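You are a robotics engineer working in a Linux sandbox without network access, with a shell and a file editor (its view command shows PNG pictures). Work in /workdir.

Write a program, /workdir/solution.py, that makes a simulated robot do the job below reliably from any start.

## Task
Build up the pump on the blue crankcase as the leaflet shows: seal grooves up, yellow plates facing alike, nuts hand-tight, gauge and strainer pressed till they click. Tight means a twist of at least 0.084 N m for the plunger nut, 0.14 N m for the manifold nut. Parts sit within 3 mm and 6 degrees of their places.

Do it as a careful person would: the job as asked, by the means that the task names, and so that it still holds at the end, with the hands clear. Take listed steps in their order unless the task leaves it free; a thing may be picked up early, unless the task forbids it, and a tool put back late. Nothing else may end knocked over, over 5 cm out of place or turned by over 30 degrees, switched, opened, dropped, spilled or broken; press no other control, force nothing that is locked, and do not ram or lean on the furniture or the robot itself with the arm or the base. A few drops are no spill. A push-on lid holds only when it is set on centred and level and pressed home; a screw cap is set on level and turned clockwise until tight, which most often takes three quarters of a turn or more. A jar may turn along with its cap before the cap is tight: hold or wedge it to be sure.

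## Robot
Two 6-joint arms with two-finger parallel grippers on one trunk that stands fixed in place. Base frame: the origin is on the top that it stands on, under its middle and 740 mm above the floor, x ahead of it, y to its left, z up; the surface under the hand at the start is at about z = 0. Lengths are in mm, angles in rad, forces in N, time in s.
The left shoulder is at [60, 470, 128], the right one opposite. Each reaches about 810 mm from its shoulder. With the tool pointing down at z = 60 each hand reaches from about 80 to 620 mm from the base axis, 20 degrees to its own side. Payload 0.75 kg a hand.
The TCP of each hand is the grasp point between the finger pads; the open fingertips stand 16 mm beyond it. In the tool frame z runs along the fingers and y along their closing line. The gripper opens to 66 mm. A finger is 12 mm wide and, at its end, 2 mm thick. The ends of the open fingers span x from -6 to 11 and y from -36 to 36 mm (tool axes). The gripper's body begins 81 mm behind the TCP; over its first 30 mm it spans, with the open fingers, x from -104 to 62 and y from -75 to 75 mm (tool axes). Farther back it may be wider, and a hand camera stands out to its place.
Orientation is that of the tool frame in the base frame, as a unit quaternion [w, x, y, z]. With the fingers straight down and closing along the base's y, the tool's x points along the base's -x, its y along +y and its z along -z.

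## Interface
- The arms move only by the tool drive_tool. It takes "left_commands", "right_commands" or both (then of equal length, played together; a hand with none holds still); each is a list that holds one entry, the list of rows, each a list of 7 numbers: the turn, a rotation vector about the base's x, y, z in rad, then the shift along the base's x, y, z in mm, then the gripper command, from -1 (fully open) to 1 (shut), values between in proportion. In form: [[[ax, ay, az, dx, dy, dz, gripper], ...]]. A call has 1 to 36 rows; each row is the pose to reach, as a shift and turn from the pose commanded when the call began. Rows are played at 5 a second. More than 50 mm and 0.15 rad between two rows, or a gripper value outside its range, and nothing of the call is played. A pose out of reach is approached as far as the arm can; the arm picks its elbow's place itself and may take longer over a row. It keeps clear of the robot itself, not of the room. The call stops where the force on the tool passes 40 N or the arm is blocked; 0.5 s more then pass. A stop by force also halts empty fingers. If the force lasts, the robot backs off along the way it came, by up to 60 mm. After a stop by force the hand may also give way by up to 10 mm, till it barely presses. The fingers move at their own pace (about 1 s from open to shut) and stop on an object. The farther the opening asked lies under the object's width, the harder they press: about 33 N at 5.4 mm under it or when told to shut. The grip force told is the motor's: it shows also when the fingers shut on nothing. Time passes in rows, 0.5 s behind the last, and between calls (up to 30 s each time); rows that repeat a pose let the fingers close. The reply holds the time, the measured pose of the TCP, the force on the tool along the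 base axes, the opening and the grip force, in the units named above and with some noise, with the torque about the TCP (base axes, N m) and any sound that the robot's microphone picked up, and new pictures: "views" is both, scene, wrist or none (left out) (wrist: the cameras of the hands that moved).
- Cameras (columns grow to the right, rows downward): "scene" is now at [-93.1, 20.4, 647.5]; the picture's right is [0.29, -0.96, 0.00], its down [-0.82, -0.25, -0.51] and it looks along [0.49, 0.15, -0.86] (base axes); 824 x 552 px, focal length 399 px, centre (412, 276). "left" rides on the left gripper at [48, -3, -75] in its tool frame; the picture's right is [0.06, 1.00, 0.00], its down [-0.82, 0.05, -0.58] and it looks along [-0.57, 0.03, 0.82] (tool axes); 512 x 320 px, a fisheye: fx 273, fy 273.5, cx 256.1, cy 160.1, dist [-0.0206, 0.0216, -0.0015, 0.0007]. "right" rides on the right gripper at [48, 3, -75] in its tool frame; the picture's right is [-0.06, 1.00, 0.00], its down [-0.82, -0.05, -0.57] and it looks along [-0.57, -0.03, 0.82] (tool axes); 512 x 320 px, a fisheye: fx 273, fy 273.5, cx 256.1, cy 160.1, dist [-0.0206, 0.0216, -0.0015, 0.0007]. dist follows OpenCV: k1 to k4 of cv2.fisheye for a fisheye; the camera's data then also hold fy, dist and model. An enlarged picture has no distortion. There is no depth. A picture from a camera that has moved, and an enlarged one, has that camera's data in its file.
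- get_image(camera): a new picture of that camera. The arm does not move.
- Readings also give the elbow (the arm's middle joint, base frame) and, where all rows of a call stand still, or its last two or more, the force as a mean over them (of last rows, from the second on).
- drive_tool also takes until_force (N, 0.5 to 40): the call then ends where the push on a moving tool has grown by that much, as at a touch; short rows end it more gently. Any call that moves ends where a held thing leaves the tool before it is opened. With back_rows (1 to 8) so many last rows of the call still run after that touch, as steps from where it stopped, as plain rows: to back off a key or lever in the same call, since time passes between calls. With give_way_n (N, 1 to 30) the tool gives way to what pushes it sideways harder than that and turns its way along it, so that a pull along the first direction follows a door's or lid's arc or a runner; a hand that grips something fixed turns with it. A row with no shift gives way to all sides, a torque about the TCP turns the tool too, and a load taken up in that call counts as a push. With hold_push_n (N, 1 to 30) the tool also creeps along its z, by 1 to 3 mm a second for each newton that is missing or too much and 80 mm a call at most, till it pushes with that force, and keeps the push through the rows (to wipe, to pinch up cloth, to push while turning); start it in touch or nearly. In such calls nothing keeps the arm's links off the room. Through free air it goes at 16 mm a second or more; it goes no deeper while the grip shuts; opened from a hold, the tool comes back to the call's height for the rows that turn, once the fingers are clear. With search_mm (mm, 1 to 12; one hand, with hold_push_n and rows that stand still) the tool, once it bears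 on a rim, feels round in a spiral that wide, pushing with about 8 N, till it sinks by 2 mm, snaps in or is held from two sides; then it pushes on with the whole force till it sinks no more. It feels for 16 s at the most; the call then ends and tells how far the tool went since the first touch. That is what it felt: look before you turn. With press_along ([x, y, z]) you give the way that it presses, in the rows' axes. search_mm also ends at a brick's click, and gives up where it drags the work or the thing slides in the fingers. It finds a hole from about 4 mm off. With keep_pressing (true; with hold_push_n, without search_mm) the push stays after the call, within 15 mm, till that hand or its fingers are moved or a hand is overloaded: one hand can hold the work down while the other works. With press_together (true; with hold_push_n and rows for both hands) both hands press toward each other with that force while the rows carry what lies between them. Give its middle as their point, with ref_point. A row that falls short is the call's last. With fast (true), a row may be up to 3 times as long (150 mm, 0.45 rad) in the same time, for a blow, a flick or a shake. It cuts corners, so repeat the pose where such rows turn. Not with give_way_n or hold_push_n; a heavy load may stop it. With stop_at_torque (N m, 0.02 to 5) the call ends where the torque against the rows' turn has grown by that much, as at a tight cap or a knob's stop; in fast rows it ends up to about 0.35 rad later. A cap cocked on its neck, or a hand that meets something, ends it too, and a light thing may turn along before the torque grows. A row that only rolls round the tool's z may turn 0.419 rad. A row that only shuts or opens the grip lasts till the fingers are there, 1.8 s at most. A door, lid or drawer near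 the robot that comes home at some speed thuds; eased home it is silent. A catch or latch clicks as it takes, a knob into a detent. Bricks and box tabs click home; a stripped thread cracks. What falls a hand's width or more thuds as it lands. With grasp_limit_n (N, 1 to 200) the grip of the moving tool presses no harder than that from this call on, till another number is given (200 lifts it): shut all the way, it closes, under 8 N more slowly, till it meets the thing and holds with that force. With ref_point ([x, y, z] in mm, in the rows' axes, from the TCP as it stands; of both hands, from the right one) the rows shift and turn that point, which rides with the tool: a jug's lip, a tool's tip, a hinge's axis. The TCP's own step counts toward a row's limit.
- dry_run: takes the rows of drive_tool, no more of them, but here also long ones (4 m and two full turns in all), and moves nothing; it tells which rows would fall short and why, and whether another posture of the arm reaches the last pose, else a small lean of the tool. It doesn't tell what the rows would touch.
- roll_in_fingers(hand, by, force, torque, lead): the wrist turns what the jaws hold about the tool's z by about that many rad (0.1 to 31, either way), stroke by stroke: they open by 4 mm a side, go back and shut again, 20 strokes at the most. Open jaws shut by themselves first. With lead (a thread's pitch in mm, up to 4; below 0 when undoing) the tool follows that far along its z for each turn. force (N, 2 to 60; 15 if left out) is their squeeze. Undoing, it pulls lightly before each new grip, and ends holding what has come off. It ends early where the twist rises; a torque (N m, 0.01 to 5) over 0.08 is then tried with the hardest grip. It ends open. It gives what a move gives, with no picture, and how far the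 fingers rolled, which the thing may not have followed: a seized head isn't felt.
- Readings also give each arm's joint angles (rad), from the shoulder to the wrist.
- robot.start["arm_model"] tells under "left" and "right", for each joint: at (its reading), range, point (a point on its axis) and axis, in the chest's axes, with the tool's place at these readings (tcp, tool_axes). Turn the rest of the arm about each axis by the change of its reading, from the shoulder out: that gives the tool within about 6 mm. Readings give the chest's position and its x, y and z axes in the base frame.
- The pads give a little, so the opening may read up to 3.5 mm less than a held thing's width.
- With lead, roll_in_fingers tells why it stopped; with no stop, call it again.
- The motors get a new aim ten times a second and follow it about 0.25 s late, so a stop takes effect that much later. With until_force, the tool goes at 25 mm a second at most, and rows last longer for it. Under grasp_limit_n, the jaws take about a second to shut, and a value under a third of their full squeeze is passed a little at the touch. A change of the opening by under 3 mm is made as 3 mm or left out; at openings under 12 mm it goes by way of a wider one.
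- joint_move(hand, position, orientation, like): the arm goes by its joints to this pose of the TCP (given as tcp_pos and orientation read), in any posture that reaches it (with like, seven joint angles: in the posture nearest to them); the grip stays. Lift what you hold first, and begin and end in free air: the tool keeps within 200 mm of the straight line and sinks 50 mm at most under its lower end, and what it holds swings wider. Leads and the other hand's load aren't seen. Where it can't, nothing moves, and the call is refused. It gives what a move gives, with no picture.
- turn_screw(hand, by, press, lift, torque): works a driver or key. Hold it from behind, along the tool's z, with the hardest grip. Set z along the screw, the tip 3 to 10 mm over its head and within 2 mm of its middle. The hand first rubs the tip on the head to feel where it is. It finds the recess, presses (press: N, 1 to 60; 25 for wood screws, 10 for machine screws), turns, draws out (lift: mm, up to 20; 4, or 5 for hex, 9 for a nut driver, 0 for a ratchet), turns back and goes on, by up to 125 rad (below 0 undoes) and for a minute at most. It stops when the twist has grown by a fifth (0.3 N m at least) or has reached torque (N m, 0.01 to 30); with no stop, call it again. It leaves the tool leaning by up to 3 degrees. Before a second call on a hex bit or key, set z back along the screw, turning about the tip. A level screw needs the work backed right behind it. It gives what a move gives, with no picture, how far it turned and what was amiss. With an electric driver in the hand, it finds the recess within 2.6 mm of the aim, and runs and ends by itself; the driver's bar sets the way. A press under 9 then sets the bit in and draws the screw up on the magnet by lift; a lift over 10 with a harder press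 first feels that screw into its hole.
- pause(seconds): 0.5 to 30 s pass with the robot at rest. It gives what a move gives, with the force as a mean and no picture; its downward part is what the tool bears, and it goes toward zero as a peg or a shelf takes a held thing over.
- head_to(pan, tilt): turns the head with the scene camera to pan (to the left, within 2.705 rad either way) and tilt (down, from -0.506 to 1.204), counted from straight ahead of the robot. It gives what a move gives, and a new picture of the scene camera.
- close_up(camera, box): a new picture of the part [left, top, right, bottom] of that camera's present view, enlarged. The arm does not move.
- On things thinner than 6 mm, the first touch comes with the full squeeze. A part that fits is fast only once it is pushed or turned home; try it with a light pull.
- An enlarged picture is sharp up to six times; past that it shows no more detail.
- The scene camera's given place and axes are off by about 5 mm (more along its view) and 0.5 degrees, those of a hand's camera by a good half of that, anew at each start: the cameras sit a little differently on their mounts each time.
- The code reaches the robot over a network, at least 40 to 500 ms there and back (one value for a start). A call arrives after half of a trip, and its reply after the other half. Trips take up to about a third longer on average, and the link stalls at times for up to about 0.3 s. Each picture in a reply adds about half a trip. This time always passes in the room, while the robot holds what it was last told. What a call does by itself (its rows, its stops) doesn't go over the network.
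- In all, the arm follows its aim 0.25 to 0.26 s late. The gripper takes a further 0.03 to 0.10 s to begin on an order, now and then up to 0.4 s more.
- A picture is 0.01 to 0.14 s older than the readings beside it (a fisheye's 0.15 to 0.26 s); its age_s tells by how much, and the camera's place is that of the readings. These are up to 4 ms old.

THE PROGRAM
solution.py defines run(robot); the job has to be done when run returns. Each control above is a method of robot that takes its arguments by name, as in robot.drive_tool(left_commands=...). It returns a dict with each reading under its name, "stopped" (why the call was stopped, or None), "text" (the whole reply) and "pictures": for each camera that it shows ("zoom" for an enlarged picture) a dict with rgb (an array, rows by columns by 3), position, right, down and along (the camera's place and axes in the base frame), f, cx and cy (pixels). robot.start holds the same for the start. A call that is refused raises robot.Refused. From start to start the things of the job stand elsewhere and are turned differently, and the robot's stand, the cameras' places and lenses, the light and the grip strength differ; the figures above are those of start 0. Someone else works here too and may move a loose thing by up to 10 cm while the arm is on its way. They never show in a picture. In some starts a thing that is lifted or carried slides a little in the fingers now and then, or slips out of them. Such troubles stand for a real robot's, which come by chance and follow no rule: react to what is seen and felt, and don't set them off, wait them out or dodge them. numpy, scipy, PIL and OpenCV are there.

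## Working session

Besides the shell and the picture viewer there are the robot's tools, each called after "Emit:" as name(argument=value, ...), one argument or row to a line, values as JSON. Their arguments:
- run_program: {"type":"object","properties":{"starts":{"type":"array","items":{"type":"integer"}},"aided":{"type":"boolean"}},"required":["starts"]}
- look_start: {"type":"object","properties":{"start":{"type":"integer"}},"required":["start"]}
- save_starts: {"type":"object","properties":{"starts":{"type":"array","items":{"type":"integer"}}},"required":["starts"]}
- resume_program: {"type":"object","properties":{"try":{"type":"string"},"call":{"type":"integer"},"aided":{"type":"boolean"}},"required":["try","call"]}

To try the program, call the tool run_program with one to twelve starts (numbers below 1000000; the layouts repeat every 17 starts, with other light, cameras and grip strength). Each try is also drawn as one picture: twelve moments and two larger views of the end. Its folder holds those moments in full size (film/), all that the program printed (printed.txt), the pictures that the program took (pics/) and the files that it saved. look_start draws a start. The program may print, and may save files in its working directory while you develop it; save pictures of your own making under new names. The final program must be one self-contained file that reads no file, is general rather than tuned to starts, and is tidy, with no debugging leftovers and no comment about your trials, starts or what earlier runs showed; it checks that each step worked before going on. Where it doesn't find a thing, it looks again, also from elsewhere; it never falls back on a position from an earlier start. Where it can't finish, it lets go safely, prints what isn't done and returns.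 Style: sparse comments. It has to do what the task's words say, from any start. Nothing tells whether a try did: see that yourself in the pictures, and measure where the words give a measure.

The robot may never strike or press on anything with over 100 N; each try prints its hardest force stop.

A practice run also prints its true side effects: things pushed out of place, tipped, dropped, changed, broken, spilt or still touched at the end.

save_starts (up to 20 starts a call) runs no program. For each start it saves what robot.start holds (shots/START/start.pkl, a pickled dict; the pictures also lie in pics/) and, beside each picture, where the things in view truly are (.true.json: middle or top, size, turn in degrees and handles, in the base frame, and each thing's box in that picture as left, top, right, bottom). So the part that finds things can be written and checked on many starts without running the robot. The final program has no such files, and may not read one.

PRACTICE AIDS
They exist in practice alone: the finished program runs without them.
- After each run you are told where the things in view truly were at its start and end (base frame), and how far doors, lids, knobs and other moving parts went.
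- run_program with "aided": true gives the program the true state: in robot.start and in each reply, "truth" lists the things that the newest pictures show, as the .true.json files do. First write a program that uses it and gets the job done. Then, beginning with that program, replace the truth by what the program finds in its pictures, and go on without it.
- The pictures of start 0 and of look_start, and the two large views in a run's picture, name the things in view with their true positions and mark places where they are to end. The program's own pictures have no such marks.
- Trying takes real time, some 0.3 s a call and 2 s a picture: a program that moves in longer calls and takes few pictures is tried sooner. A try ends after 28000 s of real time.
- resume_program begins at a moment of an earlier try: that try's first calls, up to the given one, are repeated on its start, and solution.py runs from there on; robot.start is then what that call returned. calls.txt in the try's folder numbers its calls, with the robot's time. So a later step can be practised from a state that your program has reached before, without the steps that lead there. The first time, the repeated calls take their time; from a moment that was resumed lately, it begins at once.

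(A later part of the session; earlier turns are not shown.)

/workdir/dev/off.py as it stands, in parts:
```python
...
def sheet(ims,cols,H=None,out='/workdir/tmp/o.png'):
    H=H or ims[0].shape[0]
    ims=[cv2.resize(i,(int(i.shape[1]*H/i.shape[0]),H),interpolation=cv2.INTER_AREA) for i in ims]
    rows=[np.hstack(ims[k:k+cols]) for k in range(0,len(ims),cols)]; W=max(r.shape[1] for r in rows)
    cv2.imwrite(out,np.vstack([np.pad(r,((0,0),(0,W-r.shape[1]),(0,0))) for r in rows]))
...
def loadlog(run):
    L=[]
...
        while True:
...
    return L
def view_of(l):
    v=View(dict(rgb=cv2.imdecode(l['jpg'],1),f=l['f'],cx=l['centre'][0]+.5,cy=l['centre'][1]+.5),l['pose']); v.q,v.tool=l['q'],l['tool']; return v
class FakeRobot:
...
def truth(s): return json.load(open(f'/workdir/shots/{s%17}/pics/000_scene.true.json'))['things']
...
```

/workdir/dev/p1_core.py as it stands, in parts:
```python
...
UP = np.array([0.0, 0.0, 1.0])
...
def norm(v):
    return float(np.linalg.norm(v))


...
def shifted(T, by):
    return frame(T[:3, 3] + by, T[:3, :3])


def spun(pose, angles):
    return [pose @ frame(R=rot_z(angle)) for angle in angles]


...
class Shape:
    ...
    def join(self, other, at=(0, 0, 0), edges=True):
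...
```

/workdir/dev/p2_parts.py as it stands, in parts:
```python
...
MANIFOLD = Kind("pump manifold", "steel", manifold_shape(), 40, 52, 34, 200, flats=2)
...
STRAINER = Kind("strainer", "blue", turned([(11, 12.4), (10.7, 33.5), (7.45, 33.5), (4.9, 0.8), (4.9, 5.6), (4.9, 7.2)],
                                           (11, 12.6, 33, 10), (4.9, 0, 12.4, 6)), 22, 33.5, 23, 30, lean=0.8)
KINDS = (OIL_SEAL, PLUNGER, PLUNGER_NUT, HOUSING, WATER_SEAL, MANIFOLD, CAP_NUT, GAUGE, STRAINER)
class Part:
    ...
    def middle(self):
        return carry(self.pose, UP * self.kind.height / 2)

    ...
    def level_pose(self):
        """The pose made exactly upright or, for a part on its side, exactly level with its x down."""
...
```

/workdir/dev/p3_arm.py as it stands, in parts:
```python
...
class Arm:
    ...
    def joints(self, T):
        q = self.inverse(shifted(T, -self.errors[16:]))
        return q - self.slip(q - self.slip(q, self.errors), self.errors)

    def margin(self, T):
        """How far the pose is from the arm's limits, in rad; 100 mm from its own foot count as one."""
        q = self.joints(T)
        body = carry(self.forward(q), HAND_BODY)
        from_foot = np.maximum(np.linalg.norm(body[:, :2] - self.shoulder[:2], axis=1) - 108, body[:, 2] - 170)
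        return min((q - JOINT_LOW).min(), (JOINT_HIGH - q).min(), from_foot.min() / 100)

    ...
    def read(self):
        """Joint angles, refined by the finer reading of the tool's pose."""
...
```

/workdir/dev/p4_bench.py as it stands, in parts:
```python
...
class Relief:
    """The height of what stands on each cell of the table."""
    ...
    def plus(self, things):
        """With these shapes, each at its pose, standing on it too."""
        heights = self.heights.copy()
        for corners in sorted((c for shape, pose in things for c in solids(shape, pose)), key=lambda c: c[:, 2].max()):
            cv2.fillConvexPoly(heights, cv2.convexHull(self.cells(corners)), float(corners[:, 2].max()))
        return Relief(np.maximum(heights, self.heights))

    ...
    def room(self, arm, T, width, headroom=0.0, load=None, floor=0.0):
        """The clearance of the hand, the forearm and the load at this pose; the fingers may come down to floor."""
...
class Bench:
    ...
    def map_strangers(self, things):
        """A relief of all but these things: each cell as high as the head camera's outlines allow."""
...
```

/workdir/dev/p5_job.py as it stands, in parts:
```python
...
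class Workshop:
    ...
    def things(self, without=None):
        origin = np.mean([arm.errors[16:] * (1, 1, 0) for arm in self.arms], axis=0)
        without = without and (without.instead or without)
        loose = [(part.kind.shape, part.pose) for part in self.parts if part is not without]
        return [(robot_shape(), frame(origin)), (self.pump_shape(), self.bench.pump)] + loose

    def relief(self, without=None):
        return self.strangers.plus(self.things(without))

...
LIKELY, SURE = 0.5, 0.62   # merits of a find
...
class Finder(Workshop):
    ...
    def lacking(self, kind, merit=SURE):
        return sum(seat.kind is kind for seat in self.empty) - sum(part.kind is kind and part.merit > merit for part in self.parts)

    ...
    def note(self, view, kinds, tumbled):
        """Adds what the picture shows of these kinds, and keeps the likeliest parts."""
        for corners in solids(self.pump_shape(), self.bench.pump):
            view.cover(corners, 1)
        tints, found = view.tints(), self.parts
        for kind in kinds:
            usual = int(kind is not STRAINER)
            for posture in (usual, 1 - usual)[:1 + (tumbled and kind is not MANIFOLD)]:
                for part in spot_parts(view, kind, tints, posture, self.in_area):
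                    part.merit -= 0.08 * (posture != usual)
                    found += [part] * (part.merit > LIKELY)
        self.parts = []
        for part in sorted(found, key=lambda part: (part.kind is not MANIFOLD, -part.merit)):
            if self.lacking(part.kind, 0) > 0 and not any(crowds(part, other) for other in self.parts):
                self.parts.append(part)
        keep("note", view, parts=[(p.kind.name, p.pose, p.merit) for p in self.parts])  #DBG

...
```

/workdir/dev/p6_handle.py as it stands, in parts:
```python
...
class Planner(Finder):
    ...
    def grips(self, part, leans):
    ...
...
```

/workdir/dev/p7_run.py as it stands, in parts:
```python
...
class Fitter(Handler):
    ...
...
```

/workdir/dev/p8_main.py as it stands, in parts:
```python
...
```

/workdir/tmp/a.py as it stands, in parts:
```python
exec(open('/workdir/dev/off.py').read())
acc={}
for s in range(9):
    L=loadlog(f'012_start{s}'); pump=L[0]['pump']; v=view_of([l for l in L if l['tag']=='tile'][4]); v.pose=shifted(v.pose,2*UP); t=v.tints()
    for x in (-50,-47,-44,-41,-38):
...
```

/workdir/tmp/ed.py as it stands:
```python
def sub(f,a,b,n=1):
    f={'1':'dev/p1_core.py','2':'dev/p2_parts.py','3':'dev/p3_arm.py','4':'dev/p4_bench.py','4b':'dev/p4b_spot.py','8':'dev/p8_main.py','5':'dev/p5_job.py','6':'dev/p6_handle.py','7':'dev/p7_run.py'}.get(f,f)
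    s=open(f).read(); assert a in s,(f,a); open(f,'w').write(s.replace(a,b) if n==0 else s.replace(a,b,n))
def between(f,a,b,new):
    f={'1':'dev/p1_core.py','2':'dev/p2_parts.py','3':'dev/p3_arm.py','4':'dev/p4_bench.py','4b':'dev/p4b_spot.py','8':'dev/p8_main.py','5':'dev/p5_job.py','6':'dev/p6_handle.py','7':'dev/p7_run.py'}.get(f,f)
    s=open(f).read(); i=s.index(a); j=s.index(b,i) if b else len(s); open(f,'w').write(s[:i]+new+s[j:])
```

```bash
        for spin, pose in zip(spins, spun(part.level_pose(), spins)):
            askew = abs(wrap(spin, np.pi / 3)) * (kind.flats == 6)
            if askew < 0.3:
                T = pose @ grip
                merit = self.rate(arm, T, relief, min(WIDEST, kind.width + 2 * GAP), 45) - 12 * askew
                rated.append((merit - (0 if near is None else 2 * np.abs(arm.joints(T) - near).max()), pose))
        return max(rated, key=lambda pair: pair[0])

    def plan(self, part, targets, leans, rise, floor=0.0):
        """The best way to take the part to one of these poses, or None."""
        relief, best = self.relief(part), None
        for grip, lean in self.grips(part, leans):
            for arm in self.arms:
                cost = 9 * abs(lean - leans[0]) + 4 * part.failed.count((arm, lean))
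                if best and best.merit > 16.5 - cost:
                    continue
                merit, source = self.best_source(arm, part, grip, relief)
                if merit > -np.inf:
                    merits = [self.rate(arm, target @ grip, relief, part.kind.width + 9, rise, floor) for target in targets]
                    merit += max(merits) - cost
                    if merit > (best.merit if best else -np.inf):
                        best = Plan(part, arm, grip, lean, source, targets[np.argmax(merits)], merit)
        return best

    def plan_to_seat(self, part, seat):
        kind = part.kind
        if kind.flats and not part.posture:
            return None
        leans = [lean for lean in (0, 0.2, -0.2, 0.4, -0.4, -0.6, 0.6, -0.8) if abs(lean) <= kind.lean]
        targets = spun(self.bench.pump @ seat.pose, [0] if kind is MANIFOLD else SPINS)
        plan = self.plan(part, targets, leans if part.posture else (-0.9, -0.75, -1.05, -1.2), seat.way + 12, seat.floor)
        if plan:
            plan.seat = seat
        return plan

    def plan_to_table(self, part, seat):
        """A carry to a free spot from which the part can go on to its seat."""
        kind, relief, tried = part.kind, self.relief(part), []
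        posture = int(kind is not STRAINER)
        leans = {(1, 1): (0, 0.2, -0.2, 0.4, -0.4, -0.6, 0.6, 0.8, -0.8),
                 (0, 0): (-1.57, -1.3, -1.0, -1.85)}.get((part.posture, posture), (-0.8, -0.65, -0.95))
        spots = [vec(x, y, 1) for x in range(120, 461, 15) for y in range(-240, 241, 15)]
        for spot in sorted(spots, key=lambda spot: np.hypot(spot[0] - 165, 0.5 * spot[1])):
            if len(tried) == 14 or any(norm(spot - other) < 40 for other in tried) or relief.clearance(spot[None]) < 30:
                continue
            targets = [pose for pose in resting(kind, spot, posture) if relief.clearance(carry(pose, kind.hull) * (1, 1, 0)) > 20]
            tried += [spot] * bool(targets)
            if kind is MANIFOLD or not posture:
                targets = [pose for pose in targets[::2] if self.plan_to_seat(Part(kind, pose, instead=part), seat)]
            elif targets and not self.plan_to_seat(Part(kind, targets[0], instead=part), seat):
                continue
            plan = self.plan(part, targets, leans, 45) if targets else None
            if plan:
                return plan
        return None

    def choose(self, kind):
        """The next carry of a part of this kind: to a seat if that can be, else to a better spot."""
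        parts = sorted((part for part in self.parts if part.kind is kind), key=lambda part: len(part.failed))
        seats, best = [seat for seat in self.empty if seat.kind is kind], None
        for seat, part in itertools.product(seats, parts):
            plan = self.plan_to_seat(part, seat)
            if plan and (best is None or plan.merit > best.merit):
                best = plan
            if best and best.merit > 11:
                break
        for part in parts:
            best = best or self.plan_to_table(part, seats[0])
        if best is None:
            raise Trouble(f"no {kind.name} can be gripped" if parts else f"no {kind.name} was found")
        say("PLAN", kind.name, best.part.middle, "->", best.seat.y if best.seat else best.target[:3, 3], best.arm.name, "lean", best.lean, "merit", best.merit, "t", self.link.reply["time"], clock())  #DBG
        return best


# ---------------------------------------------------------------- handling

# Leeways of a pose: level, in height, in tilt and in yaw.
ROUGH, NEAT, EXACT = vec(1.8, 3, 0.035, 0.05), vec(1.2, 0.8, 0.03, 0.04), vec(0.7, 1.5, 0.022, 0.05)


class Handler(Planner):
    """Picks parts up and puts them down."""

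    def see(self, arm, part, radius):
        """Measures a part on the table with the hand's camera."""
        kind, up = part.kind, np.abs(part.pose[2, :3])
        view = arm.look(part.middle, radius + 0.7 * kind.size)
        arm.mask_fingers(view)
        turns = {0: (0,), 2: (0, 0.04, -0.04), 6: (0, 0.26, -0.26, 0.52)}[kind.flats] if part.posture else (0, 0.1, -0.1, 0.2, -0.2)
        fit = view.locate(kind.shape, part.level_pose(), radius, np.r_[3 - up, 0.003 + 0.2 * up], turns, 0.8, UP)
        keep("see", view, fit=fit.pose, share=fit.share, kind=kind.name, arm=arm.name, width=arm.width)  #DBG
        say("  see", kind.name, fit.pose[:3, 3], "moved", fit.pose[:3, 3] - part.pose[:3, 3], fit.share)  #DBG
        if fit.share < 0.42:
            self.parts.remove(part)
            raise Trouble(f"the {kind.name} is not where it was")
        part.pose = fit.pose

    def holds(self, plan):
        return plan.held is not None and plan.arm.grip > 0.99 and -7 < plan.arm.width - plan.kind.width < 4

    def check_grip(self, plan):
        if not self.holds(plan):
            raise Trouble(f"the {plan.kind.name} is not in the hand")

    def in_hand(self, plan):
        """Measures how the part sits between the fingers."""
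        self.check_grip(plan)
        arm, kind, held = plan.arm, plan.kind, plan.held
        view = arm.look(carry(arm.tool() @ held, UP * kind.height / 2), 8 + 0.6 * kind.size)
        arm.mask_fingers(view)
        shape = kind.shape.squashed(min(1, (arm.width + 0.4) / kind.width)) if kind in (OIL_SEAL, WATER_SEAL) else kind.shape
        across = np.abs(held[1, :3])
        spread = np.r_[2 - 1.5 * across, 0.012 + 0.001 * kind.size * across]
        fit = view.best_fit(shape, [view.tool @ shifted(held, (x, 0, 0)) for x in (0, -1.5, 1.5, -3, 3, -5, 5)], spread)
        keep("held", view, fit=fit.pose, share=fit.share, kind=kind.name, arm=arm.name, width=arm.width, held=held)  #DBG
        say("  held", (inv(view.tool) @ fit.pose)[:3, 3], "change", nudge_of(inv(view.tool @ held) @ fit.pose) * (1, 1, 1, 57, 57, 57), fit.share, arm.width)  #DBG
        if fit.share > 0.35:
            plan.held = inv(view.tool) @ fit.pose

    def above(self, part, T, gap):
        return shifted(T, UP * (top_of(part.kind, part.pose) + gap - lowest_tip(T, part.kind.width)))

    def pick(self, plan):
        """Takes the part off the table."""
        part, arm, kind = plan.part, plan.arm, plan.kind
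        pad = carry(inv(plan.grip), UP * kind.hold)
        self.travel(arm, self.above(part, plan.source @ plan.grip, 25), min(WIDEST, kind.width + 2 * GAP))
        for radius in (22, 6):
            self.see(arm, part, radius)
            merit, plan.source = self.best_source(arm, part, plan.grip, self.relief(part), arm.q)
            if merit == -np.inf:
                raise Trouble(f"there is no room to grip the {kind.name}")
            goal = plan.source @ plan.grip
            hover = self.above(part, goal, 7)
            if norm(arm.miss(goal, pad)[3:]) > 0.15:
                self.travel(arm, hover)
            elif radius > 6:
                arm.move(hover, pace=8, rest=2)
        arm.settle(hover, pad, ROUGH)
        arm.move(shifted(goal, UP), pace=4, rest=1)
        if not arm.settle(goal, pad, NEAT) and norm(arm.miss(goal, pad)[:3]) > 3:
            raise Trouble(f"the fingers do not get round the {kind.name}")
        held = inv(arm.tool()) @ plan.source
        plan.held = shifted(held, (0, -held[1, 3], 0))
        self.parts.remove(part)
        arm.jaws(0, 2 if kind.squeeze > 8 else 4, grasp_limit_n=kind.squeeze)
        say("  shut", arm.width, arm.reading("gripper_force"), arm.miss(goal, pad)[:3], self.link.reply["time"])  #DBG
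        self.check_grip(plan)
        arm.move(self.above(part, goal, 15), pace=8)
        self.check_grip(plan)

    def bring(self, plan, by):
        """Carries the held part till it is this far from its target, and measures how it is held."""
        self.travel(plan.arm, shifted(plan.goal, by), load=carry(plan.held, plan.kind.hull))
        self.in_hand(plan)

    def release(self, plan):
        plan.held = None
        plan.arm.jaws(min(WIDEST, plan.kind.width + 9), 2)

    def rise(self, arm, height):
        """Lifts the fingertips straight up to this height, as far as the arm can."""
        T = arm.tool()
        way = height - lowest_tip(T, arm.width)
        if way > 1:
            arm.move(arm.leant(shifted(T, way * UP), 0.0) if way > 45 else shifted(T, way * UP), pace=8, rest=2, free=False)

    def set_down(self, plan):
        """Puts the held part on the table."""
        part, arm = plan.part, plan.arm
        self.bring(plan, 25 * UP)
        foot = plan.held[:3, 3]
        arm.move(shifted(plan.goal, 5 * UP), pace=5, rest=1)
        arm.settle(shifted(plan.goal, 4 * UP), foot, vec(3, 2, 0.015, 0.05))
        arm.lower(shifted(plan.goal, -3 * UP), foot, ROUGH)
        self.check_grip(plan)
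        part.pose = arm.tool() @ plan.held
        say("  down", part.pose[:3, 3], "target", plan.target[:3, 3])  #DBG
        self.parts.append(part)
        self.release(plan)
        self.rise(arm, top_of(plan.kind, part.pose) + 8)
E
cat > dev/p7_run.py <<'E'


# ---------------------------------------------------------------- fitting

PECKS = [(0, 0, 0)] * 2 + [(r * np.cos(a), r * np.sin(a), 0) for r in (1.0, 1.9) for a in r + np.arange(5) * 2.513]
PITCH, FACET = 1.25, np.pi / 3
NUT_GRIP = frame(3 * UP, facing(0)) @ frame(-vec(PAD_MIDDLE, 0, TIP))


class Fitter(Handler):
    """Fits a held part to the pump."""

    def take_aim(self, plan):
        """Brings the part over its seat, and sets its target by the pump as this hand's camera sees it."""
        arm, kind, over = plan.arm, plan.kind, (plan.seat.way + 10) * UP
        aside, relief = 0 * UP, self.relief()
        if kind is MANIFOLD:
            aside = max((self.bench.pump[:3, 0] * x for x in (-80, 80, -50, 50)), key=lambda by: norm(by) / 20
                        + self.rate(arm, shifted(plan.goal, over + by), relief, kind.width, 0))
        self.bring(plan, over + aside)
        view = arm.look(carry(arm.tool(), (15, 0, 60)) - 0.8 * aside, 120)
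        for corners in solids(kind.shape, view.tool @ plan.held):
            view.cover(corners)
        pump = self.sight_pump(arm, view, 8, learn=kind is not MANIFOLD)
        if pump is not None:
            plan.target = pump @ inv(self.bench.pump) @ plan.target
        if kind is MANIFOLD:
            arm.move(shifted(plan.goal, over), pace=12, rest=1)

    def place(self, plan):
        """Puts the held part on its rod or into its hole, as far as it goes with ease, and opens the fingers."""
        arm, kind, seat, target = plan.arm, plan.kind, plan.seat, plan.target
        first, last = self.roll_range(arm, shifted(target, seat.way * UP), kind) if kind.flats == 6 else (0, 0)
        start = min(last, np.pi / 2)
        plan.target = target @ frame(R=rot_z(start))
        self.take_aim(plan)
        leeway = vec(0.7, 1.5, 0.01, 0.007) if kind is MANIFOLD else EXACT
        for peck in PECKS:
            goal, foot = shifted(plan.goal, peck), plan.held[:3, 3]
            arm.settle(shifted(goal, (seat.way + 2) * UP), foot, leeway)
            left = arm.lower(shifted(goal, (seat.way - seat.bite) * UP), foot, leeway)
            say("  peck", peck, left, arm.width, self.link.reply["time"])  #DBG
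            self.check_grip(plan)
            if left < 1.5 and (kind.flats != 6 or self.start_thread(plan, start - max(first, start - np.pi))):
                break
            arm.move(shifted(goal, (seat.way + 4) * UP), pace=4, rest=1, free=False)
            self.in_hand(plan)
        else:
            raise Trouble(f"the {kind.name} does not go on")
        plan.target = plan.target @ frame(R=rot_z(-start))
        if kind.flats != 6:
            self.slide_home(plan, goal)
        self.release(plan)

    def slide_home(self, plan, goal):
        arm, foot, clicks = plan.arm, plan.held[:3, 3], self.link.clicks
        plan.rest = arm.tool() @ plan.held
        if plan.high > 10:
            arm.move(shifted(goal, 5 * UP), pace=4, free=False)
        arm.lower(shifted(goal, -2 * UP), foot, ROUGH)
        say("  home", -arm.miss(goal, foot)[2], arm.width, self.link.reply["time"])  #DBG
        for force in {MANIFOLD: (10,), GAUGE: (15, 24, 32), STRAINER: (15, 24, 32)}.get(plan.kind, ()):
            if self.link.clicks == clicks and self.holds(plan):
                arm.press(force, foot)
                say("  pressed", -arm.miss(goal, foot)[2], arm.width)  #DBG
        plan.clicked = self.link.clicks > clicks
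        plan.rest = arm.tool() @ plan.held

    def inspect(self, plan, most=8.0):
        """Whether the hand's camera finds the part on its rod or in its hole, up to most above its seat."""
        arm, kind, seat = plan.arm, plan.kind, plan.seat
        pose, shape = frame(plan.target[:3, 3], self.bench.pump[:3, :3]), kind.shape
        if not kind.flats:
            shape = Shape().join(shape).join(self.pump_shape(), (0, -seat.y, -seat.z), edges=False)
        view = arm.look(carry(pose, UP * (kind.height + most) / 2), 12 + 0.6 * kind.size + most / 2)
        arm.mask_fingers(view)
        starts = [T for high in np.arange(0, most, 2.5) for T in spun(shifted(pose, high * UP), SPINS[:4 if kind.flats == 6 else 1])]
        fit = view.best_fit(shape, starts, (0.4, 0.4, 3, 0.01, 0.01, 0.3 if kind.flats == 6 else 0.01))
        keep("seated", view, fit=fit.pose, share=fit.share, kind=kind.name, arm=arm.name, width=arm.width, seat=SEATS.index(seat), at=pose, filled=[SEATS.index(s) for s in self.filled])  #DBG
        say("  seated", carry(inv(pose), fit.pose[:3, 3]), fit.share, fit.count)  #DBG
        if fit.share > 0.5:
            plan.rest = fit.pose
        return fit.share > 0.5

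    def tamp(self, plan, force):
        """Presses the part down with the fingertips, and feels how high it then sits."""
        arm, seat = plan.arm, plan.seat
        top = carry(plan.target, UP * plan.kind.height)
        tip, R = vec(PAD_MIDDLE, 0, TIP), arm.tool()[:3, :3]
        goal = frame(top, turn_onto(R[:, 2], -UP) @ R) @ frame(-tip)
        if self.rate(arm, goal, self.relief(), seat.span, 20, top[2]) == -np.inf:
            goal = frame(top, R) @ frame(-tip)
            goal = shifted(goal, UP * (top[2] - lowest_tip(goal, seat.span)))
        hover = shifted(goal, (max(0, plan.high) + 5) * UP)
        arm.move(hover, pace=5, rest=1, free=False)
        arm.settle(hover, tip, vec(1.2, 2, 0.02, 0.05))
        arm.jaws(seat.span, 2)
        arm.lower(shifted(goal, -3 * UP), tip, NEAT * (1, 2, 0.7, 1))
        say("  before tamp", -arm.miss(goal, tip)[2], arm.width)  #DBG
        arm.press(force, tip)
        plan.rest = shifted(plan.target, -arm.miss(goal, tip)[2] * UP)
        say("  after tamp", plan.high, arm.width)  #DBG

    def withdraw(self, plan):
        self.release(plan)
        self.rise(plan.arm, max(plan.seat.entry, top_of(plan.kind, plan.rest)) + 8)

    def press_home(self, plan):
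        """Presses seals home, plugs till they click, and other parts if they are not seen to be down."""
        plug, clicks = plan.kind in (GAUGE, STRAINER), self.link.clicks
        if plan.kind not in (OIL_SEAL, WATER_SEAL):
            self.withdraw(plan)
            seen = self.inspect(plan)
            if plan.clicked if plug else seen and plan.high < 2.2:
                return
        for force in (12, 22, 32)[plug:]:
            self.tamp(plan, force)
            if self.link.clicks > clicks if plug else plan.high < 1.8:
                break
        felt = plan.high
        self.withdraw(plan)
        if min(felt, plan.high if self.inspect(plan) else felt) > 3:
            raise Trouble(f"the {plan.kind.name} does not go home")

    # Nuts.

    def roll_range(self, arm, nut, kind):
        """The angles between which the open hand can roll round a nut."""
        relief, start, ends = self.relief(), arm.joints(nut @ NUT_GRIP)[5], []
        for way in (-0.09, 0.09):
            angle, room = -way, -np.inf
            while abs(start - arm.sign * (angle + way)) < 2.75 or angle * way < 0:
                ahead = relief.room(arm, nut @ frame(R=rot_z(angle + way)) @ NUT_GRIP, kind.width + 8, floor=nut[2, 3])
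                if ahead < min(2.5, room):
                    break
                angle, room = angle + way, ahead
            ends.append(angle)
        return ends

    def roll_path(self, arm, nut, grip, first, last, step):
        angles = np.linspace(first, last, int(abs(last - first) / step) + 2)[1:]
        return [arm.joints(pose @ grip) for pose in spun(nut, angles)]

    def start_thread(self, plan, angle):
        """Gives the nut its first turn, and tries with a light pull whether the thread has taken."""
        arm, foot = plan.arm, plan.held[:3, 3]
        nut, lead = shifted(plan.target, (plan.seat.way - 1) * UP), arm.strain(3, foot)
        arm.play(arm.spaced([q + lead for q in self.roll_path(arm, nut, inv(plan.held), 0, -angle, 0.12)]))
        self.check_grip(plan)
        low = arm.tool()
        arm.move(shifted(low, 8 * UP), pace=4, rest=2, free=False)
        say("  first turn", angle, "at", (low @ plan.held)[2, 3] - nut[2, 3], "pull", arm.tool()[2, 3] - low[2, 3], arm.width, arm.reading("wrist_force"))  #DBG
        if arm.tool()[2, 3] - low[2, 3] > 4.5:
            return False
        plan.rest = frame(nut[:3, 3] - UP * PITCH * angle / (2 * np.pi), rot_z(yaw_of(low @ plan.held)))
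        return True

    def turn_nut(self, arm, nut, first, last, feel):
        """Grips the nut and turns it. With feel, it ends where the nut forces the fingers apart. Returns how it ended."""
        if not feel:
            aims = [arm.aim] + arm.spaced(self.roll_path(arm, nut, NUT_GRIP, first, last, 0.12))
            return last, arm.play(aims, [1.0] * len(aims))
        arm.jaws(0)
        narrowest, angle = arm.width, first
        for ahead in np.linspace(first, last, int((first - last) / 0.38) + 2)[1:]:
            stopped, angle = arm.play(arm.spaced(self.roll_path(arm, nut, NUT_GRIP, angle, ahead, 0.1))), ahead
            if stopped or arm.width > narrowest + 0.5:
                return angle, stopped or SLIPPED
            narrowest = min(narrowest, arm.width)
        return angle, None

    def screw_down(self, plan):
        """Turns the nut till it forces the fingers apart thrice running, which takes about twice the twist asked for."""
        arm, kind, home = plan.arm, plan.kind, plan.target
        lowest, highest = self.roll_range(arm, home, kind)
        span = FACET * np.clip((highest - lowest) // FACET, 1, 3)
        end = max(lowest, (lowest + highest - span) / 2)
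        left, flats, foot = plan.high, yaw_of(inv(home) @ plan.rest), inv(NUT_GRIP)[:3, 3]
        slips, since = 0, np.inf
        say("  range", lowest, highest, "left", left)  #DBG
        for _ in range(90):
            first = flats + FACET * np.floor((min(highest, end + span + FACET / 2) + 1e-6 - flats) / FACET)
            nut, now = shifted(home, max(0, left) * UP), arm.sign * (arm.joints(home @ NUT_GRIP)[5] - arm.q[5])
            above = shifted(nut, UP * max(0, -arm.miss(nut @ NUT_GRIP, foot)[2] - 2))
            arm.follow(self.roll_path(arm, above, NUT_GRIP, now, first, 0.125), 1, True, kind.width + 9.5)
            arm.settle(nut @ frame(R=rot_z(first)) @ NUT_GRIP, foot, vec(1.6, 1.4, 0.03, 0.08))
            if _ % 5 == 4: probe_nut(self, plan, left)  #DBG
            feel = slips or left < 0.4 + PITCH * (first - end) / (2 * np.pi)
            last, stopped = self.turn_nut(arm, nut, first, max(lowest, min(end, first - 1.2)) if feel else end, feel)
            left, since = left - PITCH * (first - last) / (2 * np.pi), since + first - last
            say("  stroke", _, round(first, 2), round(last, 2), "left", round(left, 2), stopped and stopped[-13:], arm.width, arm.miss(nut @ frame(R=rot_z(last)) @ NUT_GRIP, foot)[:3], self.link.reply["time"])  #DBG
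            if stopped and SLIPPED not in stopped or arm.width < 0.75 * kind.width and not stopped:
                raise Trouble(f"the {kind.name} could not be turned")
            if stopped:
                slips, since = slips * (since < 1.8) + 1, 0
            slips *= since < 1.8
            flats = last + (0.25 if stopped else FACET / 2 * (arm.width > 0.945 * kind.width + 0.9))
            if slips == 3:
                return
        raise Trouble(f"the {kind.name} does not come tight")

    def tighten(self, plan):
        for _ in range(3):
            self.screw_down(plan)
            self.withdraw(plan)
            if not self.inspect(plan, plan.seat.way):
                raise Trouble(f"the {plan.kind.name} is not on its thread")
            if plan.high < 1.8:
                return
        if plan.high > 3:
            raise Trouble(f"the {plan.kind.name} does not go home")
E
cat > dev/p8_main.py <<'E'


# ---------------------------------------------------------------- the job

MOST_STEPS, MOST_SETBACKS = 60, 12


class Assembly(Fitter):
    """Takes the leaflet's steps in their order, and mends what goes wrong on the way."""

    def __init__(self, robot):
        super().__init__(robot)
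        self.surveyed = False
        self.under_way = None
        self.lost_near = None

    def free_hand(self, plan):
        """After a setback: a part still held goes back to where it came from, and the hand rises clear."""
        arm, seat = plan.arm, plan.seat
        plan.part.failed.append((arm, plan.lean))
        hand = carry(arm.tool(), TIP * UP)
        at_seat = seat is not None and norm((hand - plan.target[:3, 3])[:2]) < 12 and hand[2] > DECK - 10
        holding = plan.rest is None and self.holds(plan)
        if not holding:
            self.release(plan)
        self.rise(arm, max(hand[2] + 10, (seat.entry + 10 if at_seat else 10) + plan.kind.height))
        if holding:
            plan.target, plan.seat = plan.source, None
            self.set_down(plan)
        elif not (at_seat and self.inspect(plan, seat.way + 3)) and (plan.rest is None or plan.kind.flats == 6):
            plan.rest, self.lost_near = None, hand * (1, 1, 0)
        if plan.rest is None:
            self.under_way = None

    def step(self):
        if not self.surveyed:
            self.survey()
            self.surveyed = True
        if self.under_way:
            self.free_hand(self.under_way)
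        kind = self.empty[0].kind
        if self.under_way is None:
            if self.lacking(kind, 0) > 0 and (self.lost_near is not None or all(part.kind is not kind for part in self.parts)):
                self.search(kind, self.bench.pump[:3, 3] if self.lost_near is None else self.lost_near)
            self.lost_near = None
            self.under_way = self.choose(kind)
            self.pick(self.under_way)
            (self.place if self.under_way.seat else self.set_down)(self.under_way)
        plan = self.under_way
        if plan.seat:
            (self.tighten if kind.flats == 6 else self.press_home)(plan)
            self.empty.remove(plan.seat)
            self.filled.append(plan.seat)
            say("DONE", kind.name, plan.seat.y, "high", plan.high, "t", self.link.reply["time"], clock())  #DBG
        self.under_way = None

    def build(self):
        """Returns why the pump could not be finished, or None."""
        setbacks = 0
        for _ in range(MOST_STEPS):
            try:
                self.step()
            except Trouble as trouble:
                say("TROUBLE", trouble, self.link.reply["time"], clock())  #DBG
                setbacks += 1
                if setbacks > MOST_SETBACKS:
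                    return str(trouble)
            if not self.empty:
                return None
        return "it took too many steps"

    def leave(self):
        """Puts down what is still held, and takes the hands clear."""
        steps = [lambda: self.under_way and self.free_hand(self.under_way)]
        for step in steps + [lambda arm=arm: self.park(arm) for arm in self.arms]:
            try:
                step()
            except Trouble as trouble:
                print(f"While leaving off: {trouble}.")


def run(robot):
    job = Assembly(robot)
    reason = job.build()
    job.leave()
    if reason:
        print(f"Not done ({reason}):", ", ".join(seat.kind.name for seat in job.empty))
E
python - <<'E'
import os; os.chdir('/workdir')
exec(open('tmp/ed.py').read())
sub('6','''        self.rest = None   # once the part is on its rod or in its hole: its pose
''','''        self.rest = None   # once the part is on its rod or in its hole: its pose
        self.clicked = False
''')
sub('dev/build.py',"'dev/p7_run.py')","'dev/p7_run.py','dev/p8_main.py')")
sub('dev/off.py',"'p7_run')","'p7_run','p8_main')")
sub('dev/off.py',"def keep(*a,**k): pass","def keep(*a,**k): pass\ndef clock(): return ''\ndef probe_nut(*a): pass")
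between('dev/off.py','def loadlog','def view_of','''def loadlog(run):
    L=[]
    with open(f'/workdir/runs/{run}/log.pkl','rb') as f:
        while True:
            try: x=pickle.load(f)
            except Exception: break
            L+=x if isinstance(x,list) else [x]
    return L
''')
E
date
```

```text
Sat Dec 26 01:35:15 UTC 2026
```

```bash
cd /workdir; cat > tmp/f1.py <<'E'
exec(open('/workdir/dev/off.py').read())
def mk(s):
    L=loadlog(f'012_start{s}'); w=Assembly(FakeRobot(s)); w.bench.pump=L[0]['pump']
    def vw(l): v=view_of(l); v.pose=shifted(v.pose,2*UP); return v
    w.bench.wide=vw(L[0]); w.bench.overview=lambda: vw(L[0]); t=time.time()
    for l in L:
        if l['tag'] in('tile','behind'):
            kinds=[k for k in KINDS if w.lacking(k)>0]
            if kinds: w.note(vw(l),kinds,False)
    tr=truth(s)
    miss=[(x['name'],x['centre']) for x in tr if not any(p.kind.name==x['name'] and norm(np.array(x['centre'][:2])-p.middle[:2])<22 for p in w.parts)]
    print(s,'%.0fs'%(time.time()-t),' '.join('%s%.2f'%(p.kind.name.split()[-1][:2],p.merit) for p in sorted(w.parts,key=lambda p:KINDS.index(p.kind))),'lack',[(k.name,w.lacking(k,0)) for k in KINDS if w.lacking(k,0)],'miss',miss)
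    w.strangers=w.bench.map_strangers(w.things()); w.calibrated=set(w.arms)
    return w
def dry(w):
    t=time.time(); out=[]
    for _ in range(45):
        if not w.empty: break
        k=w.empty[0].kind
        try: p=w.choose(k)
        except Trouble as e:
            out.append('FAIL(%s %s)'%(e,[x.middle[:2].round() for x in w.parts if x.kind is k])); s=w.empty.pop(0); w.filled.append(s); continue
        out.append('%s%s:%s%.1f/%.0f'%('' if p.seat else '>',k.name.split()[-1][:2],p.arm.name[0],p.lean,p.merit))
        if p.seat:
            if k.flats==6: out[-1]+='[%.1f,%.1f]'%tuple(w.roll_range(p.arm,p.target,k))
            w.parts.remove(p.part); w.empty.remove(p.seat); w.filled.append(p.seat)
        else: p.part.pose=p.target
    print('   %.0fs'%(time.time()-t),' '.join(out))
if __name__=='__main__':
    for s in map(int,sys.argv[1:]): dry(mk(s))
E
export OMP_NUM_THREADS=1 OPENBLAS_NUM_THREADS=1; (python tmp/f1.py 0 1 2 3 4 > tmp/f1a.txt 2>&1 & python tmp/f1.py 5 6 7 8 > tmp/f1b.txt 2>&1; wait); cat tmp/f1a.txt tmp/f1b.txt
```

```text
Traceback (most recent call last):
  File "/workdir/tmp/f1.py", line 30, in <module>
    for s in map(int,sys.argv[1:]): dry(mk(s))
                                        ~~^^^
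  File "/workdir/tmp/f1.py", line 9, in mk
    if kinds: w.note(vw(l),kinds,False)
              ~~~~~~^^^^^^^^^^^^^^^^^^^
  File "p5_job", line 149, in note
TypeError: can't multiply sequence by non-int of type 'numpy.bool'
Traceback (most recent call last):
  File "/workdir/tmp/f1.py", line 30, in <module>
    for s in map(int,sys.argv[1:]): dry(mk(s))
                                        ~~^^^
  File "/workdir/tmp/f1.py", line 9, in mk
    if kinds: w.note(vw(l),kinds,False)
              ~~~~~~^^^^^^^^^^^^^^^^^^^
  File "p5_job", line 149, in note
TypeError: can't multiply sequence by non-int of type 'numpy.bool'
```

```bash
cd /workdir; python - <<'E'
exec(open('tmp/ed.py').read())
sub('5','''                    found += [part] * (part.merit > LIKELY)
''','''                    found.append(part)
''')
sub('5',"            if self.lacking(part.kind, 0) > 0 and not any(crowds","            if part.merit > LIKELY and self.lacking(part.kind, 0) > 0 and not any(crowds")
E
export OMP_NUM_THREADS=1 OPENBLAS_NUM_THREADS=1; (python tmp/f1.py 0 1 2 3 4 > tmp/f1a.txt 2>&1 & python tmp/f1.py 5 6 7 8 > tmp/f1b.txt 2>&1; wait); cat tmp/f1a.txt tmp/f1b.txt
```

```text
0 11s se0.98 se0.98 se0.74 pl0.80 pl0.79 pl0.74 nu0.87 nu0.86 nu0.84 ho0.94 ho0.94 ho0.84 se0.93 se0.88 se0.84 ma0.99 nu0.92 nu0.85 ga0.79 st0.91 lack [] miss []
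   36s se:l0.0/17 se:l-0.2/15 se:l0.0/17 pl:l0.0/16 pl:l0.0/16 pl:l0.0/16 nu:l0.0/15[-0.1,0.9] nu:l0.0/16[-4.4,1.0] >nu:l-0.4/13 nu:l0.0/16[-0.2,1.7] ho:l0.0/16 ho:l0.0/17 >ho:r0.0/18 ho:l0.0/17 se:l0.2/13 se:l0.0/16 se:l0.4/9 >ma:r-0.2/12 ma:l0.0/18 nu:l0.0/13[-3.7,1.7] >nu:r0.0/18 nu:l0.0/17[-3.5,1.9] st:r-1.1/14 ga:l-0.2/16
1 8s se0.98 se0.95 se0.93 pl0.76 pl0.76 pl0.74 nu0.88 nu0.87 nu0.85 ho0.94 ho0.93 ho0.88 se0.93 se0.91 se0.79 ma0.86 nu0.81 nu0.69 ga0.86 st0.81 lack [] miss []
   30s se:l0.0/16 se:l0.0/17 se:l0.0/16 pl:l0.0/14 pl:l0.0/16 pl:l-0.2/14 nu:l0.0/14[-1.2,0.8] >nu:l-0.2/16 nu:l0.0/16[-4.6,0.8] >nu:l0.4/14 nu:l0.0/15[-0.2,1.7] ho:r0.2/15 ho:r0.2/12 ho:r0.4/11 se:r0.2/14 se:r0.4/12 se:l0.2/14 ma:r0.4/13 nu:r0.0/12[-4.7,0.7] >nu:r0.0/18 nu:l0.0/17[-3.7,1.7] st:l-1.2/15 ga:l0.0/16
2 11s se0.96 se0.96 se0.91 pl0.80 pl0.76 pl0.68 nu0.89 nu0.87 nu0.84 ho0.91 ho0.86 ho0.83 se0.92 se0.90 se0.90 ma0.91 nu0.82 nu0.82 ga0.69 st0.86 lack [] miss []
   26s se:l0.2/13 se:l-0.2/14 se:l0.0/17 pl:l0.4/13 pl:l0.4/13 pl:l0.0/15 nu:r0.0/12[-1.1,2.7] nu:l0.0/13[-4.6,0.8] nu:l0.0/15[-1.7,0.2] ho:r0.0/17 ho:r0.2/15 ho:r-0.2/10 se:l0.4/13 se:r0.2/14 se:r0.4/13 ma:r0.2/15 nu:r0.0/17[-1.6,3.8] >nu:r0.0/18 nu:l0.0/17[-3.8,1.6] st:l-1.2/14 ga:l0.2/13
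3 8s se0.97 se0.93 se0.87 pl0.74 pl0.72 pl0.70 nu0.94 nu0.89 nu0.87 ho0.97 ho0.92 ho0.63 se0.93 se0.82 se0.81 ma0.97 nu0.90 nu0.87 ga0.90 st0.91 lack [] miss []
   26s se:l0.0/15 se:l0.0/17 se:l0.0/16 pl:l0.2/14 pl:l0.2/15 pl:l0.0/16 nu:l0.0/12[-4.6,0.8] nu:l0.0/15[-0.6,4.8] nu:l0.0/10[-3.4,0.3] ho:l0.2/15 ho:r0.2/12 ho:l-0.2/10 se:r0.2/14 se:l0.0/13 se:l0.0/16 ma:r0.2/9 nu:r0.0/15[-4.8,0.6] >nu:r0.0/17 nu:l0.0/17[-3.7,1.7] st:l-1.2/14 ga:l0.2/16
4 10s se0.99 se0.98 se0.96 pl0.77 pl0.74 pl0.71 nu0.96 nu0.92 nu0.85 ho0.94 ho0.92 ho0.87 se0.92 se0.91 se0.85 ma0.97 nu0.90 nu0.85 ga0.81 st0.82 lack [] miss []
   22s se:l0.0/16 se:l0.0/17 se:l-0.2/15 pl:l0.2/15 pl:l0.0/16 pl:l0.0/16 nu:l0.0/13[-0.8,0.8] nu:l0.0/14[-0.6,4.8] nu:l0.0/15[-1.4,4.0] ho:r-0.2/12 ho:l0.0/16 ho:l0.4/9 se:r0.2/13 se:r0.4/12 se:l0.0/16 ma:r-0.4/12 nu:r0.0/14[-4.8,0.6] >nu:r0.0/18 nu:l0.0/17[-3.7,1.7] st:l-1.2/15 ga:l0.0/15
5 14s se0.99 se0.97 se0.93 pl0.81 pl0.79 pl0.79 nu0.91 nu0.80 nu0.80 ho0.92 ho0.90 ho0.78 se0.93 se0.93 se0.91 ma0.85 nu0.88 nu0.86 ga0.56 st0.72 lack [] miss []
   158s se:l0.0/17 se:l0.0/17 se:l0.0/17 pl:l0.0/16 pl:l0.0/16 pl:l0.0/16 nu:l0.0/15[-1.2,1.1] nu:l0.0/15[-2.7,2.7] nu:l0.0/16[-1.4,0.4] ho:l0.0/17 ho:l0.0/16 ho:l-0.4/8 se:l0.2/13 se:l-0.2/13 se:l0.0/16 FAIL(no pump manifold can be gripped [array([ 54., 161.])]) nu:l0.0/15[-3.6,1.8] nu:l0.0/17[-3.2,2.2] FAIL(no strainer can be gripped [array([321., 402.])]) ga:l-0.4/13
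6 15s se0.95 se0.93 se0.92 pl0.77 pl0.76 pl0.74 nu0.89 nu0.87 nu0.84 ho0.86 ho0.86 ho0.83 se0.90 se0.80 se0.74 ma0.96 nu0.85 nu0.72 ga0.73 st0.89 lack [] miss []
   40s se:r0.0/17 se:l0.2/12 se:l0.2/15 pl:l0.4/12 pl:l0.4/13 pl:l0.4/1 nu:l0.0/12[-1.9,1.9] nu:r0.0/9[-1.7,0.2] >nu:r-0.2/12 nu:r0.0/16[-4.0,1.4] ho:r0.0/16 ho:r0.0/17 ho:r0.0/15 se:r0.0/16 se:r0.0/16 se:r-0.2/10 ma:r0.0/16 nu:r0.0/17[-1.7,3.7] nu:r0.0/11[-4.7,0.7] st:r-1.1/13 ga:r0.2/13
7 8s se0.99 se0.96 se0.96 pl0.87 pl0.86 pl0.76 nu0.91 nu0.88 nu0.87 ho0.95 ho0.95 ho0.91 se0.96 se0.95 se0.94 ma1.00 nu0.88 nu0.83 ga0.74 st0.89 lack [] miss []
   21s se:l0.0/17 se:l0.0/17 se:l0.0/17 pl:l0.0/16 pl:l0.2/14 pl:l0.0/16 nu:l0.0/15[-3.8,1.6] nu:l0.0/16[-3.8,1.6] nu:l0.0/8[-1.1,2.7] ho:l0.2/13 ho:l0.0/17 ho:l0.4/8 se:r0.4/12 se:l-0.2/14 >se:r0.0/18 se:l0.0/16 ma:r0.4/9 nu:r0.0/11[-4.7,0.7] >nu:r0.0/16 nu:l0.0/17[-3.6,1.8] st:l-0.9/18 ga:l0.0/18
8 8s se0.98 se0.98 se0.98 pl0.81 pl0.80 pl0.80 nu0.93 nu0.90 nu0.70 ho0.95 ho0.88 ho0.77 se0.94 se0.94 se0.92 ma0.99 nu0.87 nu0.81 ga0.80 st0.60 lack [] miss []
   16s se:l0.4/13 se:l0.0/17 se:l0.2/15 pl:l0.2/14 pl:l0.0/16 pl:l0.0/16 nu:l0.0/12[-4.9,0.5] nu:l0.0/14[-0.6,4.8] nu:l0.0/15[-0.6,1.2] ho:l0.2/15 ho:r-0.2/12 ho:l-0.2/15 se:r0.0/13 se:r0.4/13 se:l0.4/8 ma:r0.4/14 nu:r0.0/15[-4.8,0.7] nu:l0.0/11[-3.7,1.7] st:l-0.8/7 ga:l0.0/15
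```

```bash
cd /workdir; cat > tmp/f2.py <<'E'
src=open('/workdir/tmp/f1.py').read().split("if __name__")[0]; exec(src)
s=int(sys.argv[1]); w=mk(s)
def show(w):
    h=w.relief().heights; st=w.strangers.heights
    im=cv2.applyColorMap(np.uint8(np.clip(np.sqrt(h/244)*255,0,255)),cv2.COLORMAP_JET); im[h==0]=255; im[(h>0)&(st==0)]//=2
    return cv2.resize(im.transpose(1,0,2)[::-1,::-1][40:,60:-60].copy(),None,fx=1.5,fy=1.5,interpolation=cv2.INTER_NEAREST)
sheet([show(w),w.bench.wide.rgb[:,:,::-1]],2,600)
for k in (MANIFOLD,STRAINER):
    p=[p for p in w.parts if p.kind is k][0]; rel=w.relief(p); arm=w.arms[0]; print(k.name,p.pose)
    for grip,lean in w.grips(p,(0,.2,-.2,.4,-.4) if k is MANIFOLD else (-.75,-.9,-1.2,-1.57,-1.85)):
        for pose in spun(p.level_pose(),[0] if k is MANIFOLD else [0,np.pi]):
            T=pose@grip; print(lean,round(T[2,2],2),'margin %.2f %.2f'%(arm.margin(T),arm.margin(shifted(T,45*UP))),arm.joints(T),'room',rel.room(arm,T,k.width+11),Relief(0*rel.heights).plus(w.things(p)).room(arm,T,k.width+11))
E
python tmp/f2.py 5
```

```text
5 8s se0.99 se0.97 se0.93 pl0.81 pl0.79 pl0.79 nu0.91 nu0.80 nu0.80 ho0.92 ho0.90 ho0.78 se0.93 se0.93 se0.91 ma0.85 nu0.88 nu0.86 ga0.56 st0.72 lack [] miss []
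pump manifold [[ -1.    -0.09   0.    54.32]
 [  0.09  -1.     0.   160.73]
 [  0.     0.     1.    -1.84]
 [  0.     0.     0.     1.  ]]
0 -1.0 margin -0.14 -0.14 [1.59 0.03 2.2  0.   0.92 3.07] room -2.0 74.0
0 -1.0 margin 0.68 0.83 [ 1.59  0.04  2.17  0.    0.93 -0.07] room -2.0 25.0
0.2 -0.98 margin -0.15 -0.15 [ 1.6   0.15  2.04 -0.01  1.15  3.08] room -2.0 47.0
0.2 -0.98 margin 0.44 0.61 [ 1.58 -0.07  2.33  0.03  0.69 -0.11] room -2.0 47.0
-0.2 -0.98 margin -0.10 -0.11 [ 1.58 -0.09  2.35  0.03  0.68  3.03] room -2.0 93.0
-0.2 -0.98 margin 0.90 0.82 [ 1.6   0.17  2.02 -0.01  1.15 -0.06] room -2.0 1.0
0.4 -0.92 margin -0.16 -0.16 [ 1.6   0.28  1.89 -0.02  1.37  3.09] room -2.0 3.0
0.4 -0.92 margin 0.18 0.37 [ 1.56 -0.16  2.48  0.1   0.43 -0.18] room -2.0 72.0
-0.4 -0.92 margin -0.02 -0.06 [ 1.56 -0.17  2.51  0.1   0.41  2.95] room -2.0 79.0
-0.4 -0.92 margin 0.75 0.61 [ 1.61  0.31  1.86 -0.02  1.37 -0.05] room -17.0 -17.0
strainer [[  0.     0.45  -0.9  335.77]
 [  0.    -0.9   -0.45 409.05]
 [ -1.    -0.    -0.    10.94]
 [  0.     0.     0.     1.  ]]
-0.75 0.68 margin -0.22 -0.22 [ 0.87  1.35  2.22 -1.4   2.34  0.59] room -100.0 -100.0
-0.75 -0.68 margin 0.28 0.33 [ 0.87 -0.02  2.72 -1.38  0.81  2.53] room -44.0 -44.0
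-0.9 0.78 margin -0.39 -0.39 [ 0.75  1.4   2.13 -1.4   2.51  0.66] room -100.0 -100.0
-0.9 -0.78 margin 0.32 0.38 [ 0.75 -0.1   2.68 -1.18  0.68  2.21] room -33.0 -33.0
-1.2 0.93 margin -0.71 -0.71 [ 0.5   1.47  1.97 -1.31  2.83  0.91] room -100.0 -100.0
-1.2 -0.93 margin 0.34 0.51 [ 0.5  -0.15  2.56 -0.56  0.59  1.42] room -12.0 -12.0
-1.57 1.0 margin -0.90 -0.89 [ 0.26  1.48  1.78 -0.    3.02  2.41] room -100.0 -100.0
-1.57 -1.0 margin 0.56 0.71 [ 0.26 -0.03  2.36 -0.    0.81  0.73] room 8.0 8.0
-1.85 0.96 margin -0.77 -0.77 [ 0.14  1.44  1.67  0.66  2.89 -3.08] room -100.0 -100.0
-1.85 -0.96 margin 0.80 0.85 [0.14 0.12 2.2  0.18 1.06 0.49] room 15.0 15.0
```

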